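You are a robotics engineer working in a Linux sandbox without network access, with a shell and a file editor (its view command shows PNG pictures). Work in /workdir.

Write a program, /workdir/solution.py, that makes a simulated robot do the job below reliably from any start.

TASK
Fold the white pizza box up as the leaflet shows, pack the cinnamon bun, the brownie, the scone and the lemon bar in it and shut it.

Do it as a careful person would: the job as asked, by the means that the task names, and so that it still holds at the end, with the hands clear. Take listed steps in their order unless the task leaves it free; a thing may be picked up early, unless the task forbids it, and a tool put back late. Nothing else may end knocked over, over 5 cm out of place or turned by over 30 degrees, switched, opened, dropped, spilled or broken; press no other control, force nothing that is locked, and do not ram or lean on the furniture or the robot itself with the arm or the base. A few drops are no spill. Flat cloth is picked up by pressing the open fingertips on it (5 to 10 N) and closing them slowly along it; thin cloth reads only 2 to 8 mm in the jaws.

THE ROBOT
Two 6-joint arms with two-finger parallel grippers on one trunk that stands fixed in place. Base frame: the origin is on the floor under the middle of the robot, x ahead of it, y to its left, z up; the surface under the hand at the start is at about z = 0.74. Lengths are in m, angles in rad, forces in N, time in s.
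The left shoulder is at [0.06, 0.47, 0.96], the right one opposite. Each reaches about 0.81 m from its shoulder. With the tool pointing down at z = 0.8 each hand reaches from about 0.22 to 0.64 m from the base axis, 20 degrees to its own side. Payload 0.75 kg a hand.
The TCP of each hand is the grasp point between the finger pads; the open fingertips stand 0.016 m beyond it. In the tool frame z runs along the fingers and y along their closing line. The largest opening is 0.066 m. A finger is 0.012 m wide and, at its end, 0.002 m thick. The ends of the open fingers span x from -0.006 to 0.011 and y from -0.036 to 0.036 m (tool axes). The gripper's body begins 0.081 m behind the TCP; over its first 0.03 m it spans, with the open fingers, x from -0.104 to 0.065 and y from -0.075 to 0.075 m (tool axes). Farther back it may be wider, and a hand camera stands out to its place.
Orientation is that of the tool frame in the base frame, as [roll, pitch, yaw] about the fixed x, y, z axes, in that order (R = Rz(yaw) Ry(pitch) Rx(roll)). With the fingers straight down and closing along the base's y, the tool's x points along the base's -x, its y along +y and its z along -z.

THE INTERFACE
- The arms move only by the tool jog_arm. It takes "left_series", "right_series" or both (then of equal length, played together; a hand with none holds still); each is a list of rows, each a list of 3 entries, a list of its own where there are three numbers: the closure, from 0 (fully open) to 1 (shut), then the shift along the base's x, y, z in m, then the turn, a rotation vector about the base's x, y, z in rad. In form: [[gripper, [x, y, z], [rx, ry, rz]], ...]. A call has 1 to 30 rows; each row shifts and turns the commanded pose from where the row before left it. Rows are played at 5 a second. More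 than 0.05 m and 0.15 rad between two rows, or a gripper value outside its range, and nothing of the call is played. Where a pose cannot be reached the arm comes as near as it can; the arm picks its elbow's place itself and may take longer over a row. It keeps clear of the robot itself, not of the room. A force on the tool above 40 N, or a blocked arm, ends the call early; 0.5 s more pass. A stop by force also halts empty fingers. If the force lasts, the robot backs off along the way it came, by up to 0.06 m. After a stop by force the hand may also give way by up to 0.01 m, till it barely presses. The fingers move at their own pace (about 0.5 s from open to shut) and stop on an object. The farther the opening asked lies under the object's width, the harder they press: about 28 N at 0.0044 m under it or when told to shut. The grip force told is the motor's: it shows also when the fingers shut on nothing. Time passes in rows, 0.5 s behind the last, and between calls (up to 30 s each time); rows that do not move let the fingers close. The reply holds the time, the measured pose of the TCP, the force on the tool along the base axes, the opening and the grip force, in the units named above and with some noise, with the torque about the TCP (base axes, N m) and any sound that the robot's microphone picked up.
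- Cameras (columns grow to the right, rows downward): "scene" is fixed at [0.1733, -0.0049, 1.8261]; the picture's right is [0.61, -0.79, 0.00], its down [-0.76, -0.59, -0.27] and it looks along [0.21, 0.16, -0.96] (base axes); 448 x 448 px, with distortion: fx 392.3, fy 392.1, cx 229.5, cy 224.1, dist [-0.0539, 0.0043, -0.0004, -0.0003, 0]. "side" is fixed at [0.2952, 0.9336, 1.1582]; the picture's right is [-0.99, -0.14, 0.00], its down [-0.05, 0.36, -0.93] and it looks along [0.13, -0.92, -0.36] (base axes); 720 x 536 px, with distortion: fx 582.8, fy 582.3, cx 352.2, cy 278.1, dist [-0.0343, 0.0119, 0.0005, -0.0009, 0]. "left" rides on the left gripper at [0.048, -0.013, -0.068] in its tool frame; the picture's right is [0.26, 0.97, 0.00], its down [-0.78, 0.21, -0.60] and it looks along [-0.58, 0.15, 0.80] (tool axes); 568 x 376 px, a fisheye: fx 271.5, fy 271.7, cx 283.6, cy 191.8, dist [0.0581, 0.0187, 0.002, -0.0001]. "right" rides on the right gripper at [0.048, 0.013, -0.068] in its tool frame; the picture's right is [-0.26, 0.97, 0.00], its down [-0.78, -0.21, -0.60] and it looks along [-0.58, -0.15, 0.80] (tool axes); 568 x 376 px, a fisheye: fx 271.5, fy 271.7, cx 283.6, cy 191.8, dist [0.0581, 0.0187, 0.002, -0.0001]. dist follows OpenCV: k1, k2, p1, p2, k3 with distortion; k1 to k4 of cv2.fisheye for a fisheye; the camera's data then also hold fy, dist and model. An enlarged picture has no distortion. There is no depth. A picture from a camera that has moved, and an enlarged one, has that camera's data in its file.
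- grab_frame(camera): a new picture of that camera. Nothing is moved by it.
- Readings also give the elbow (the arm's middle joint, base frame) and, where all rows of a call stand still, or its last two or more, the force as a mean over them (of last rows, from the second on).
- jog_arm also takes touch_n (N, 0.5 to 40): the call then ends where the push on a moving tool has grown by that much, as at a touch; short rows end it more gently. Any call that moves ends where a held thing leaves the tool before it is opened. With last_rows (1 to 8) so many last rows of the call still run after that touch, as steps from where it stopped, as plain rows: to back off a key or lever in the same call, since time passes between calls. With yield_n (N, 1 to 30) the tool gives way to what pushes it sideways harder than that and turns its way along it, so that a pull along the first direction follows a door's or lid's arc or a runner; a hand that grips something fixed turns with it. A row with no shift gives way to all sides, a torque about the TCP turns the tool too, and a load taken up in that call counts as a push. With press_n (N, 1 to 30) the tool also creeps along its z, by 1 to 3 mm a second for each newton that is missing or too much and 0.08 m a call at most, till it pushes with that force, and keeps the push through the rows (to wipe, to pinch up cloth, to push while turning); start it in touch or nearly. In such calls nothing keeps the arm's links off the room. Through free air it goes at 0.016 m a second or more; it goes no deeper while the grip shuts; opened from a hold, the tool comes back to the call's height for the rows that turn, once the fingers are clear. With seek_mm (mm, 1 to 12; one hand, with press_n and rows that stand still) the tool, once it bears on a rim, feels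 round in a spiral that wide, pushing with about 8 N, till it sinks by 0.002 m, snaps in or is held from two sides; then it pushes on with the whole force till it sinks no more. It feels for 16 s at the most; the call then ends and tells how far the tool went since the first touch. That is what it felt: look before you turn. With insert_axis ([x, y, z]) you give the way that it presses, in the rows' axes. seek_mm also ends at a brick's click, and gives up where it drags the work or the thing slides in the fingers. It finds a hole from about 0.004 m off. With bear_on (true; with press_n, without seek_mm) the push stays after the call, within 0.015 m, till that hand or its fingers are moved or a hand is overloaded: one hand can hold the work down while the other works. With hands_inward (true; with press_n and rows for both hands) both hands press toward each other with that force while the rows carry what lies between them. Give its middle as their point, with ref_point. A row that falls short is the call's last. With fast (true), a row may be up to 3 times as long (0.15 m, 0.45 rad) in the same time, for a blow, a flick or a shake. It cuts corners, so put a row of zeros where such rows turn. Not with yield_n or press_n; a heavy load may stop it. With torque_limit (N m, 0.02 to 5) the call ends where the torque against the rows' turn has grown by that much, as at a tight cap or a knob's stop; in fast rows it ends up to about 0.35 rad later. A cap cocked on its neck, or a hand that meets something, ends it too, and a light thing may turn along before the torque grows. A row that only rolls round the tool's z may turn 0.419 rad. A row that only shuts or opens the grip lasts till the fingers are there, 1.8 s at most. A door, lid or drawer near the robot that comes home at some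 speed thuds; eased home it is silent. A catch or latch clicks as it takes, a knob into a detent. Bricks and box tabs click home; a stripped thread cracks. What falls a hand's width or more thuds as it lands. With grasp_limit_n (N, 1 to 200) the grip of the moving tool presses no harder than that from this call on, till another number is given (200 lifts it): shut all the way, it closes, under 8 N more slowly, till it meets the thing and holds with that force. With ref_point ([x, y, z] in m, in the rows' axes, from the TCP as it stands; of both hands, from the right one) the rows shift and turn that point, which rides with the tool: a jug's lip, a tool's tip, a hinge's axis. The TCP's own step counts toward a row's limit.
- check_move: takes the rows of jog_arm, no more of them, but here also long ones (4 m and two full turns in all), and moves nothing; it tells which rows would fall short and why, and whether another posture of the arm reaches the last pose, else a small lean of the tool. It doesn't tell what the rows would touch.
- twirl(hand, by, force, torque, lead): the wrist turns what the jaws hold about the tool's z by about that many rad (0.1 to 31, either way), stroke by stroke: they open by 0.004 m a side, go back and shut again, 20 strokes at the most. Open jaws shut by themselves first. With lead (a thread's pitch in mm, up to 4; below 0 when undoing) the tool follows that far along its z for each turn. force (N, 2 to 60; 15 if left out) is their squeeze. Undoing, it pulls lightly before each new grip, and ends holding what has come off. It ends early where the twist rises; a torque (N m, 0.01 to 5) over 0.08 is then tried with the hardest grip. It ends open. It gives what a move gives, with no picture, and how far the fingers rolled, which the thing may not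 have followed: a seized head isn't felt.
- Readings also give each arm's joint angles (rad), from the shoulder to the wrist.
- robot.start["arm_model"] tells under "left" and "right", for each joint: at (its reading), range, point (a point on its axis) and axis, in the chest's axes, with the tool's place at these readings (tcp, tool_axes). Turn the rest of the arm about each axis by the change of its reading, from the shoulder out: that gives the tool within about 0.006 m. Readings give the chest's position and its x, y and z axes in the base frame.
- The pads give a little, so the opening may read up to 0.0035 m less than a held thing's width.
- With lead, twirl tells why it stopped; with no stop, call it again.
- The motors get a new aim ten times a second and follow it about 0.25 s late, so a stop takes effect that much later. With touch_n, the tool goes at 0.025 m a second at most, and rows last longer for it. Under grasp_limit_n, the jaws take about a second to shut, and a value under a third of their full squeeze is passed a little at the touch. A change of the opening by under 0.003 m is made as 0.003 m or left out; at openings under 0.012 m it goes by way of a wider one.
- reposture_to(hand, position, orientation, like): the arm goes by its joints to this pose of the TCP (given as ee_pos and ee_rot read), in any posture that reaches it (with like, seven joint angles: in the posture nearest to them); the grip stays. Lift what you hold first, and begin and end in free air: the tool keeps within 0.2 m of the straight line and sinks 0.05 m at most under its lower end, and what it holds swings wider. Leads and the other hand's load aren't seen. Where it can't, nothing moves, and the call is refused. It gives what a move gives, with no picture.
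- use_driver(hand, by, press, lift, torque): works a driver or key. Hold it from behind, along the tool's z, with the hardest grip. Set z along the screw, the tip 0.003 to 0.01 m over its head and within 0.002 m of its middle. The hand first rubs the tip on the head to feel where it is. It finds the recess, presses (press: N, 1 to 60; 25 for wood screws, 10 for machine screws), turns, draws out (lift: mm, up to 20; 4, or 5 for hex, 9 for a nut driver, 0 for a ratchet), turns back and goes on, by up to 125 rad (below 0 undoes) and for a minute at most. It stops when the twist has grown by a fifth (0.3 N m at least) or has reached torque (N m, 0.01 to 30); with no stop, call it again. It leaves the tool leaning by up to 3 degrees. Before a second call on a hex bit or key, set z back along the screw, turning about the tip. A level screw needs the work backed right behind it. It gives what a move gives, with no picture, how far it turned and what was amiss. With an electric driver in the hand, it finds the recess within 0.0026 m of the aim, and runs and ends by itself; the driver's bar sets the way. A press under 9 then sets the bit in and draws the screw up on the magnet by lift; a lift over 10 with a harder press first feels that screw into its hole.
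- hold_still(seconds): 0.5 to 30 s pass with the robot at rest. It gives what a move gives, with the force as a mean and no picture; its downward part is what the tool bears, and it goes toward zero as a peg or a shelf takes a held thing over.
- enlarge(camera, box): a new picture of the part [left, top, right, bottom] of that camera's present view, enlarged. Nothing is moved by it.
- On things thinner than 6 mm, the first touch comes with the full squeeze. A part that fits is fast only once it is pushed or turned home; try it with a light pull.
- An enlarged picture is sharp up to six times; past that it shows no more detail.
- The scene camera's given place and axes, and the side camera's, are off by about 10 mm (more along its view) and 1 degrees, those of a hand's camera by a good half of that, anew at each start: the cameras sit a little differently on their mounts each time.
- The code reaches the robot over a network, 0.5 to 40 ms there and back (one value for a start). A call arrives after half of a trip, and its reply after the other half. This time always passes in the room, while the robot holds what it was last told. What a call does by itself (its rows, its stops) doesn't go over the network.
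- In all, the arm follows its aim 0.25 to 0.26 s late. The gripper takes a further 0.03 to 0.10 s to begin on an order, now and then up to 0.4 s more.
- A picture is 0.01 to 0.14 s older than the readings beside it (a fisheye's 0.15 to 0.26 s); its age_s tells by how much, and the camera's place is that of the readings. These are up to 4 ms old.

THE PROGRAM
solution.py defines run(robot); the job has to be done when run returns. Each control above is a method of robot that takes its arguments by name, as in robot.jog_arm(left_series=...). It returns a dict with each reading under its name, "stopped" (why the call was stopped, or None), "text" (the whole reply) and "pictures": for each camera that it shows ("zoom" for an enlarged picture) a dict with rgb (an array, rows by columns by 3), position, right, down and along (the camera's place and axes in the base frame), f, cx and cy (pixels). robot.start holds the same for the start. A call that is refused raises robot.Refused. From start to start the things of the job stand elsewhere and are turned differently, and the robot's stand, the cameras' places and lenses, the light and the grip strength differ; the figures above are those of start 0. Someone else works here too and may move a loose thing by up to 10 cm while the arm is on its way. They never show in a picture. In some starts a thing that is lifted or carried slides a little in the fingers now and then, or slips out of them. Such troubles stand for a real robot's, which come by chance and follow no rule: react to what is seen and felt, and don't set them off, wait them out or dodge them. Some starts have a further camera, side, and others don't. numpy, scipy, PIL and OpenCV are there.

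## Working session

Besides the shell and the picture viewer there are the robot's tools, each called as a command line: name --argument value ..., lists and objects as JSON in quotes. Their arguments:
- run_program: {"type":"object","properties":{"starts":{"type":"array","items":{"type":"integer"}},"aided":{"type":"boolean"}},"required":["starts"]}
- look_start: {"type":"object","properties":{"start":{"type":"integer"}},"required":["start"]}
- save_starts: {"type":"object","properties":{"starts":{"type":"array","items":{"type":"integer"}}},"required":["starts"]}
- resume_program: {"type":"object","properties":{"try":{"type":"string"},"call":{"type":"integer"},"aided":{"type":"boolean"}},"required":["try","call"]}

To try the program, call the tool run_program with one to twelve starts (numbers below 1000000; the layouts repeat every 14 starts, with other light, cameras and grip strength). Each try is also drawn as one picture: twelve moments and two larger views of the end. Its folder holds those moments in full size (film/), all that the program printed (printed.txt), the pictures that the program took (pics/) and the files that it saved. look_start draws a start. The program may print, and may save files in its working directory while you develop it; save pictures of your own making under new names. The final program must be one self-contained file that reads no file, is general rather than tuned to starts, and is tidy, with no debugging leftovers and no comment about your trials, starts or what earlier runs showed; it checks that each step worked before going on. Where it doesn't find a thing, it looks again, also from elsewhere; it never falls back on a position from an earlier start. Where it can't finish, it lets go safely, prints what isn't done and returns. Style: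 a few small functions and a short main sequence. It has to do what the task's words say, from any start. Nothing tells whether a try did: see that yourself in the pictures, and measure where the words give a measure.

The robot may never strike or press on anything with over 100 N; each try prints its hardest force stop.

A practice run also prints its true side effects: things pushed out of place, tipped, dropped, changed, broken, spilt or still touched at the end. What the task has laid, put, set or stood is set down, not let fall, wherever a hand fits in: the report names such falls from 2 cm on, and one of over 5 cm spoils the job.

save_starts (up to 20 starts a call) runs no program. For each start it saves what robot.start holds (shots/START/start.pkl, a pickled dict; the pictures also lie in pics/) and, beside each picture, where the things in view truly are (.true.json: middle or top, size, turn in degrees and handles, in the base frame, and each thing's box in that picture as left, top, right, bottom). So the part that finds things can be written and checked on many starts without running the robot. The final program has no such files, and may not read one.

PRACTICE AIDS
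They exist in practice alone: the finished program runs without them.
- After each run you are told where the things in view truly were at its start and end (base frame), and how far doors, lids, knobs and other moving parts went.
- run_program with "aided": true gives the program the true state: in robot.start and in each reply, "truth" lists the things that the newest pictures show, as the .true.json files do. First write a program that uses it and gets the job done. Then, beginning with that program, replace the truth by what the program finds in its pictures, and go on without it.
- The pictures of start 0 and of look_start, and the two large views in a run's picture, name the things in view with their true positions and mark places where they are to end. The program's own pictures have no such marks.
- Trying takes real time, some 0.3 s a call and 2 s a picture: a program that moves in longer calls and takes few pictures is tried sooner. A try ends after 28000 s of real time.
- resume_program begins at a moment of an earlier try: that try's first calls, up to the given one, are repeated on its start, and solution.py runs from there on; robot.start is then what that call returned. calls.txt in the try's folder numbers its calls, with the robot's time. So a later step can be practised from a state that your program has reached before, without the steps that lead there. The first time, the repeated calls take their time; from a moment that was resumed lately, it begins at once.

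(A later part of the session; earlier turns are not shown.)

```bash
cd /workdir; ls dev tmp | head -120; wc -l dev/*.py; cat dev/kin.py dev/cam.py
```

```text
dev:
__pycache__
an1.py
an2.py
an3.py
an4.py
an5.py
an6.py
blank.py
cam.py
clear.py
dry.py
geom0.py
geom1.py
kin.py
lib0.py
lib1.py
lib2.py
model.py
mont.py
plot.py
steps.py
tops.py
trueposes.npy

tmp:
cal.pkl
d.pkl
d1.py
d2.py
d3.py
d4.py
m.png
m2.png
p.sh
s1.py
s2.py
s3.py
s4.py
   20 dev/an1.py
   43 dev/an2.py
   46 dev/an3.py
   36 dev/an4.py
   21 dev/an5.py
   17 dev/an6.py
   33 dev/blank.py
   37 dev/cam.py
   68 dev/clear.py
   24 dev/dry.py
   27 dev/geom0.py
   18 dev/geom1.py
   35 dev/kin.py
   48 dev/lib0.py
  111 dev/lib1.py
  157 dev/lib2.py
   31 dev/model.py
   10 dev/mont.py
   10 dev/plot.py
  346 dev/steps.py
   17 dev/tops.py
 1155 total
import numpy as np
from scipy.spatial.transform import Rotation as Rot
SH={'left':np.array([0.06,0.47,0.96]),'right':np.array([0.06,-0.47,0.96])}
SG={'left':np.array([-1,1,1,-1,1,-1.]),'right':np.ones(6)}
L1=np.hypot(0.05955,0.3); A1=np.arctan2(0.05955,0.3); L2=0.3; L3=0.1997
LO=np.array([-3.05,-1.815,0.035,-3.05,-1.83,-3.05]); HI=np.array([3.05,1.2217,3.1,3.05,2.199,3.05])
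RT=np.array([[0,0,1],[0,1,0],[-1,0,0.]])
def rx(a): c,s=np.cos(a),np.sin(a); return np.array([[1,0,0],[0,c,-s],[0,s,c]])
def ry(a): c,s=np.cos(a),np.sin(a); return np.array([[c,0,s],[0,1,0],[-s,0,c]])
def rz(a): c,s=np.cos(a),np.sin(a); return np.array([[c,-s,0],[s,c,0],[0,0,1]])
def rv(v): return Rot.from_rotvec(v).as_matrix()
def lg(R): return Rot.from_matrix(R).as_rotvec()
def unit(v): v=np.asarray(v,float); return v/np.linalg.norm(v)
def joints(r,h): return np.array(r[h+'_joint angles'])[[0,1,3,4,5,6]]*SG[h]
def pose(r,h): return np.array(r[h+'_ee_pos']),Rot.from_euler('xyz',r[h+'_ee_rot']).as_matrix()
def chain(h,q):
    R0=rz(q[0]); e=SH[h]+R0@ry(q[1]+A1)@[0,0,L1]
    R2=R0@ry(q[1]+q[2]-np.pi/2); w=e+R2[:,0]*L2
    R3=R2@rx(q[3]); R4=R3@ry(q[4]); R=R4@rx(q[5])@RT
    p=w+R[:,2]*L3
    return p,R,np.array([SH[h],SH[h],e,w,w,w]),np.array([[0,0,1],R0[:,1],R0[:,1],R2[:,0],R3[:,1],R4[:,0]])
def fk(h,q): return chain(h,q)[:2]
def jac(h,q):
    p,R,P,A=chain(h,q); return np.vstack([np.cross(A,p-P).T,A.T])
def ik(h,p,R,near=None):
    w=p-R[:,2]*L3-SH[h]; d=np.linalg.norm(w)
    if d>L1+L2-1e-6: return None
    q0=np.arctan2(w[1],w[0]); r=np.hypot(w[0],w[1])
    up=np.arctan2(r,w[2])-np.arccos((L1**2+d*d-L2**2)/(2*L1*d))
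    q1=up-A1; q2=np.pi-np.arccos((L1**2+L2**2-d*d)/(2*L1*L2))+A1
    M=(rz(q0)@ry(q1+q2-np.pi/2)).T@R@RT.T
    q4=np.arccos(np.clip(M[0,0],-1,1)); q3=np.arctan2(M[1,0],-M[2,0]); q5=np.arctan2(M[0,1],M[0,2])
    return np.array([q0,q1,q2,q3,q4,q5])
def toolR(z,y):
    z=unit(z); y=unit(y-z*np.dot(y,z)); return np.c_[np.cross(y,z),y,z]
import numpy as np, cv2
def project(p, X):
    """world points -> pixels for a picture dict"""
    X=np.asarray(X,float)
    d=X-p['position']
    c=np.stack([d@p['right'],d@p['down'],d@p['along']],-1)
    return cam_project(p,c)
def cam_project(p,c):
    x,y,z=c[...,0],c[...,1],c[...,2]
    fy=p.get('fy',p['f']); m=p.get('model'); k=p.get('dist')
    if m=='fisheye':
        r=np.hypot(x,y)+1e-12; t=np.arctan2(r,z)
        td=t*(1+k[0]*t**2+k[1]*t**4+k[2]*t**6+k[3]*t**8)
        a,b=x/r*td,y/r*td
    else:
        a,b=x/z,y/z
        if k is not None:
            r2=a*a+b*b; g=1+k[0]*r2+k[1]*r2**2+k[4]*r2**3
            a,b=a*g+2*k[2]*a*b+k[3]*(r2+2*a*a), b*g+k[2]*(r2+2*b*b)+2*k[3]*a*b
    return np.stack([p['cx']+p['f']*a,p['cy']+fy*b],-1)
def topview(p,z,x0,x1,y0,y1,res):
    xs=np.arange(x1,x0,-res); ys=np.arange(y1,y0,-res)
    X,Y=np.meshgrid(xs,ys,indexing='ij')
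    uv=project(p,np.stack([X,Y,np.full_like(X,z)],-1)).astype('f4')
    return cv2.remap(np.ascontiguousarray(p['rgb']),uv[...,0],uv[...,1],cv2.INTER_CUBIC)
def cam_rays(p,uv):
    uv=np.asarray(uv,float); k=p.get('dist')
    a=(uv[...,0]-p['cx'])/p['f']; b=(uv[...,1]-p['cy'])/p.get('fy',p['f'])
    if p.get('model')=='fisheye':
        td=np.hypot(a,b)+1e-12; t=td.copy()
        for _ in range(20): t=td/(1+k[0]*t**2+k[1]*t**4+k[2]*t**6+k[3]*t**8)
        return np.stack([a/td*np.sin(t),b/td*np.sin(t),np.cos(t)],-1)
    x,y=a,b
    if k is not None:
        for _ in range(10):
            r2=x*x+y*y; g=1+k[0]*r2+k[1]*r2**2; x,y=a/g,b/g
    return np.stack([x,y,np.ones_like(x)],-1)
```

```bash
cd /workdir; cat dev/lib2.py dev/model.py
```

```text
import numpy as np, cv2, pickle, time, re
from scipy.optimize import least_squares
from kin import *
from cam import *
from model import *
np.set_printoptions(linewidth=200,suppress=True,precision=1)
H=('left','right')
FRIC=np.array([3,14,11,4,3,7])*1e-3; KJ=np.array([80,220,200,65,100,30.]); SAG=np.array([0,2.7,2.5,15,11,0])*1e-3
CAL1={'left':([-19.2,10.6,-9.9,66.1,-52.0,-25.4],[-11.5,-3.7,-1.2,1.9,-5.9,-0.8]),'right':([-19.3,5.2,1.8,49.3,22.8,-8.5],[3.6,-0.8,-4.3,2.7,-12.2,-0.8])}
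class Unreachable(Exception): pass
def grav(h,q):
    p,R,P,A=chain(h,q); e,w=P[2],P[3]; t=np.zeros(6)
    for c,u,m in zip([(SH[h]+e)/2,(e+w)/2,w+R[:,2]*0.1-R[:,0]*0.02],[2,4,6],[0.8,0.9,0.85]): t[:u]+=np.cross(A[:u],c-P[:u])[:,2]*m*9.81
    return t
def tipof(op,side=0): return np.array([0.004,side*op/2,0.016])
class Aim:
    """a fingertip (side: -1, 1; 0: between them) at P, base frame"""
    def __init__(s,P,R,op,side=0,F=(0,0,0)): s.P,s.R,s.op,s.side,s.F=np.array(P,float),R,op,side,np.array(F,float)
    def tcp(s): return s.P-s.R@tipof(s.op,s.side)
    def toward(s,o,u):
        return Aim(s.P+u*(o.P-s.P),rv(u*lg(o.R@s.R.T))@s.R,s.op+u*(o.op-s.op),s.side+u*(o.side-s.side),s.F+u*(o.F-s.F))
    def up(s,d): return Aim(s.P+[0,0,d/1000],s.R,s.op,s.side)
    def push(s,F): return Aim(s.P,s.R,s.op,s.side,F)
def orient(lean,close):
    return toolR([np.tan(np.radians(lean[0])),np.tan(np.radians(lean[1])),-1],np.array([*close,0.]))
class Box:
    tip=0.
    def __init__(s,pose): s.pose=np.array(pose,float); s.ang={n:0. for n in PANELS}
    def axes(s): return rz(s.pose[2])@rx(-np.radians(s.tip))
    def world(s,X): return ((np.array(X,float)-[0,83,0])@s.axes().T+rz(s.pose[2])@[0,83,0])/1000+[s.pose[0],s.pose[1],TABLE]
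    def aim(s,X,R,op=0,side=0,F=(0,0,0)):
        B=s.axes(); drop=5.5*abs(R[2,0])+1.5*abs(R[2,1])
        return Aim(s.world(np.array(X)+[0,0,drop]),B@R,op/1000,side,rz(s.pose[2])@np.array(F,float))
class Arm:
    def __init__(s,h,r):
        s.h=h; s.off=np.array(CAL1[h][0])/1e3; s.base=np.array(CAL1[h][1])/1e3
        s.base[2]+={'left':0.001,'right':0.003}[h]
        s.q=joints(r,h); s.dir=np.zeros(6); s.reset(pose(r,h),r[h+'_opening'])
    def reset(s,cmd,op):
        s.cmd=cmd; s.des=s.q.copy(); s.sent=s.q.copy(); p,R=s.true(); s.aim=Aim(p+R@tipof(op),R,op)
    def true(s,q=None):
        p,R=fk(s.h,(s.q if q is None else q)+s.off); B=rv(s.base[3:])
        return SH[s.h]+B@(p-SH[s.h])+s.base[:3],B@R
    def solve(s,a):
        B=rv(s.base[3:]); q=ik(s.h,SH[s.h]+B.T@(a.tcp()-s.base[:3]-SH[s.h]),B.T@a.R)
        if q is None or (q-s.off<LO).any() or (q-s.off>HI).any() or q[2]-s.off[2]<0.42: raise Unreachable('%s hand, %s %s'%(s.h,a.P*1000,q if q is None else q.round(2).tolist()))
        return q-s.off
    def command(s,q,a):
        want=q+jac(s.h,q).T@np.r_[a.F,np.cross(a.R@tipof(a.op,a.side),a.F)]/KJ
        s.dir=np.clip(s.dir+(want-s.sent)/0.001,-1,1); s.sent=want; s.des=q; s.aim=a
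        return fk(s.h,want+FRIC*s.dir+SAG*grav(s.h,q))
    def guess(s,r):
        return fk(s.h,s.q+SAG*grav(s.h,s.q)-jac(s.h,s.q).T@np.r_[r[s.h+'_contact_force'],r[s.h+'_torque']]/KJ)
    def error(s):
        p,R=s.true(); return p+R@tipof(s.aim.op,s.aim.side)-s.aim.P
class Bot:
    def __init__(s,robot,resume=None,calls=0):
        s.r=robot; s.last=robot.start; s.n=0; s.calls=0; s.dry=type(robot).__name__=='Dry'
        if resume: s.a,s.fixed,s.box,s.calls=pickle.load(open(resume,'rb'))
        else:
            s.a={h:Arm(h,s.last) for h in H}; s.fixed={c:robot.start['pictures'].get(c) for c in ('scene','side')}; s.box=Box([0.3897,0.0061,0])
        s.L,s.R=s.a['left'],s.a['right']
    def mark(s,name):
        if not s.dry: pickle.dump((s.a,s.fixed,s.box,s.calls),open(name+'.state','wb')); print('MARK',name,'call',s.calls)
    def note(s,r):
        s.last=r; s.calls+=1
        for h,a in s.a.items(): a.q=joints(r,h)
        for l in r['text'].split('\n'):
            if l and not l.startswith(('clock','left_','right_','chest','left joints','right joints','stops so far')): print('  >>',r['clock'],l[:150])
        return r
    def sync(s,h,q):
        p,R=fk(h,q)
        s.note(s.r.reposture_to(hand=h,position=p.tolist(),orientation=Rot.from_matrix(R).as_euler('xyz').tolist(),like=np.insert(q*SG[h],2,0).tolist()))
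        s.a[h].reset((p,R),s.a[h].aim.op)
    def play(s,steps,**kw):
        poses={h:[] for h in steps[0]}
        for st in steps:
            for h,(q,a) in st.items(): poses[h].append((*s.a[h].command(q,a),a.op))
            if s.dry: s.r.see(s)
        while True:
            rows={h:[] for h in poses}; at={h:s.a[h].cmd for h in poses}; index=[]
            for k in range(len(next(iter(poses.values())))):
                mv={h:(P[k][0]-at[h][0],lg(P[k][1]@at[h][1].T)) for h,P in poses.items()}
                n=1+int(max(max(np.linalg.norm(d)/0.049,np.linalg.norm(t)/0.147) for d,t in mv.values()))
                if len(index)+n>30: break
                index+=[k]*n; at={h:P[k][:2] for h,P in poses.items()}
                for h,(d,t) in mv.items(): rows[h]+=[[float(np.clip(1-poses[h][k][2]/0.066,0,1)),(d/n).tolist(),(t/n).tolist()]]*n
            for h in poses: s.a[h].cmd=at[h]
            r=s.note(s.r.jog_arm(**{h+'_series':x for h,x in rows.items()},**kw))
            poses_left=index[-1]+1
            if r['stopped']:
                if 'left the tool' not in r['stopped']:
                    for h,a in s.a.items(): a.reset(a.guess(r),a.aim.op)
                    return r['stopped']
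                poses_left=index[int(re.search(r'stopped in row (\d+)',r['text'])[1])-1]
                for h,a in s.a.items():
                    poses.setdefault(h,[(*a.cmd,a.aim.op)]*len(next(iter(poses.values())))); a.cmd=a.guess(r)
            poses={h:P[poses_left:] for h,P in poses.items()}
            if not next(iter(poses.values())): return None
    def go(s,v=100,w=0.7,kw={},**ways):
        steps=[]; at={h:s.a[h].aim for h in ways}
        for k in range(max(map(len,ways.values()))):
            to={h:x[min(k,len(x)-1)] for h,x in ways.items()}
            n=int(np.ceil(max(max(np.linalg.norm(b.tcp()-at[h].tcp())*5000/v,np.linalg.norm(lg(b.R@at[h].R.T))*5/w,abs(b.op-at[h].op)/0.022,np.linalg.norm(b.F-at[h].F)/5,0.5) for h,b in to.items())))
            for u in np.arange(1,n+1)/n:
                mid={h:at[h].toward(b,u) for h,b in to.items()}
                steps.append({h:(s.a[h].solve(a),a) for h,a in mid.items()})
            at=to
        return s.play(steps,**kw)
    def swing(s,**to):
        Q={h:(s.a[h].des,s.a[h].solve(a)) for h,a in to.items()}
        n=2+int(max(max(np.abs(b-a).max()/0.12,np.linalg.norm(fk(h,a)[0]-fk(h,b)[0])/0.04) for h,(a,b) in Q.items()))
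        return s.play([{h:(a+u*(b-a),to[h]) for h,(a,b) in Q.items()} for u in np.arange(1,n+1)/n])
    def wait(s,t): s.note(s.r.hold_still(seconds=t))
    def show(s,t='',hs=H):
        if s.dry: return
        r=s.last; B=rz(s.box.pose[2])
        print(t,r['clock'],*['| %s err %s F %s op %.1f'%(h[0],B.T@s.a[h].error()*1000,(-B.T@r[h+'_contact_force']).round().astype(int),r[h+'_opening']*1000) for h in hs])
    def pic(s,cam,name='',box=None):
        r=s.r.enlarge(camera=cam,box=[int(b) for b in box]) if box is not None else s.r.grab_frame(camera=cam)
        p=r['pictures']['zoom' if box is not None else cam]; s.calls+=1
        s.n+=1; name='%03d_%s%s'%(s.n,name,cam[:2])
        cv2.imwrite('z'+name+'.png',p['rgb'][:,:,::-1])
        s.absorb(r.get('truth') or [])
        pickle.dump(dict(p=p,cam=cam,q={h:a.q for h,a in s.a.items()},op={h:s.last[h+'_opening'] for h in H},truth=r.get('truth'),pose=s.box.pose,ang=s.box.ang),open(name+'.pkl','wb'))
        return p
    def absorb(s,T):
        obs={}; s.seen={}; box=s.box; yaw=None; s.things={**getattr(s,'things',{}),**{t['name']:t for t in T}}
        for t in T:
            n=NAMES.get(t['name'][16:])
            if n: box.ang[n]=t['now']; obs[n]=t['centre']; s.seen[n]=t['now']
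            elif t['name']=='white pizza box': obs['floor']=t['centre']; s.tilt=t['tilt']; yaw=t['yaw']
        if not obs: return
        free=[n for n in ('back','lid') if n not in obs and set(obs)&{'lid','flap','wingN','wingF'}]
        y0=box.pose[2]+(0 if yaw is None else (np.radians(yaw-180)-box.pose[2]+np.pi)%(2*np.pi)-np.pi)
        x0=np.r_[box.pose[:2],y0,box.tip,[box.ang[n] for n in free]]; locked=box.ang['inner']>85
        def res(x):
            box.pose=x[:3]; box.tip=x[3]*locked; box.ang.update(zip(free,x[4:])); F=frames(box.ang); e=[]
            for n in obs:
                if n=='floor' or PANELS[n][0] in obs or PANELS[n][0] in ('floor','back','lid'):
                    P=np.array(PANELS[n][3]); e+=list((box.world(F[n][0]@np.r_[(P.min(0)+P.max(0))/2,1.5]+F[n][1])-obs[n])[:2+locked])
            return np.r_[e,(x-x0)*np.r_[[0.001 if yaw else 1]*2,0.08,1e-6 if yaw else 1e-2,[1e-5]*len(free)]]
        res(least_squares(res,x0,bounds=(x0-np.r_[1,1,1,60,[95]*len(free)],x0+np.r_[1,1,1,60,[95]*len(free)]),loss='soft_l1',f_scale=0.0005,x_scale=np.r_[.01,.01,.1,10,[10]*len(free)]).x)
        for n in free: s.seen['~'+n]=box.ang[n]
    def zoom(s,cam,X,size,name=''):
        if s.dry: return
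        p=s.fixed[cam]; hh,ww=p['rgb'].shape[:2]; X=s.box.world(X)
        u,v=project(p,X); a=min(size*p['f']/np.linalg.norm(X-p['position'])/2,ww/2); b=a*hh/ww
        u=np.clip(u,a,ww-a); v=np.clip(v,b,hh-b)
        return s.pic(cam,name,[u-a,v-b,u+a,v+b])
    def look(s,name,X=(0,0,20),size=0.34,cam='scene',**expect):
        s.box.ang.update(expect)
        if s.dry: return s.r.snap(s,name)
        s.zoom(cam,X,size,name)
        print('   T%d %s'%(s.n,name),s.box.pose*[1000,1000,180/np.pi],' '.join('%s=%d'%kv for kv in sorted(s.seen.items()) if abs(kv[1])>1 and not (s.box.ang['inner']>95 and s.box.ang['front']>87 and kv[0][:4] in ('side','fron','inne','rim','earN','earF') and 86<kv[1]+9*(kv[0]=='rim')-9*(kv[0]=='inner')<92)),'tip %d'%s.box.tip if abs(s.box.tip)>1 else '')
    def park(s):
        for h in H: s.sync(h,np.array([0.5*(1 if h=='right' else -1),-0.1,1.7,0,1.3,0]))
import numpy as np
from kin import *
TABLE=0.74
def _panels():
    def both(half): return half+[(-x,y) for x,y in half[::-1]]
    P={'floor':(None,(0,0),(0,0),both([(76.6,81.6),(76.6,-81.6)])),
       'front':('floor',(0,81.6),(0,1),both([(78.1,132.6),(78.1,81.6)])),
       'rim':('front',(0,132.6),(0,1),both([(73.9,139.4),(73.9,132.6)])),
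       'inner':('rim',(0,139.4),(0,1),both([(24,187.2),(27,190.3),(57,190.3),(60,187.2),(70.8,187.2),(73.9,139.4)])),
       'back':('floor',(0,-81.6),(0,-1),both([(76.6,-81.6),(76.6,-132.4)])),
       'lid':('back',(0,-132.4),(0,-1),both([(72.4,-132.4),(72.4,-285)])),
       'flap':('lid',(0,-285),(0,-1),both([(66.8,-285),(55,-325.8)]))}
    for s,n in ((-1,'N'),(1,'F')):
        def m(pts,t=1): return [(s*x,t*y) for x,y in pts][::s*t]
        P['side'+n]=('floor',(s*76.6,0),(s,0),m([(76.6,78.3),(127.7,78.3),(127.7,-78.3),(76.6,-78.3)]))
        for t,e in ((1,'f'),(-1,'b')):
            P['ear'+n+e]=('side'+n,(0,t*78.2),(0,t),m([(79.7,136.7),(115.5,136.7),(125.8,116.8),(125.8,78.2),(79.7,78.2)],t))
        P['wing'+n]=('lid',(s*72.2,0),(s,0),m([(72.2,-138.2),(80,-140),(88.5,-145.5),(96,-153.7),(105.5,-167.5),(114.8,-185.7),(114.8,-260.2),(72.2,-277)]))
    return P
PANELS=_panels()
def frames(ang):
    """each panel's (R,t): flat blank coordinates (mm) -> box frame"""
    T={}
    for n,(par,o,d,_) in PANELS.items():
        if par is None: T[n]=(np.eye(3),np.zeros(3)); continue
        o=np.array([*o,1.5]); R=rv(np.radians(ang.get(n,0))*np.array([d[1],-d[0],0.])); A,a=T[par]
        T[n]=(A@R,A@(o-R@o)+a)
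    return T
def polys(ang,z=1.5):
    return {n:np.c_[PANELS[n][3],np.full(len(PANELS[n][3]),z)]@R.T+t for n,(R,t) in frames(ang).items()}
NAMES={'right side':'sideN','left side':'sideF','right front ear':'earNf','right back ear':'earNb','left front ear':'earFf','left back ear':'earFb','front wall':'front','wall top':'rim','inner wall':'inner','back wall':'back','lid':'lid','right lid wing':'wingN','left lid wing':'wingF','lid flap':'flap'}
```

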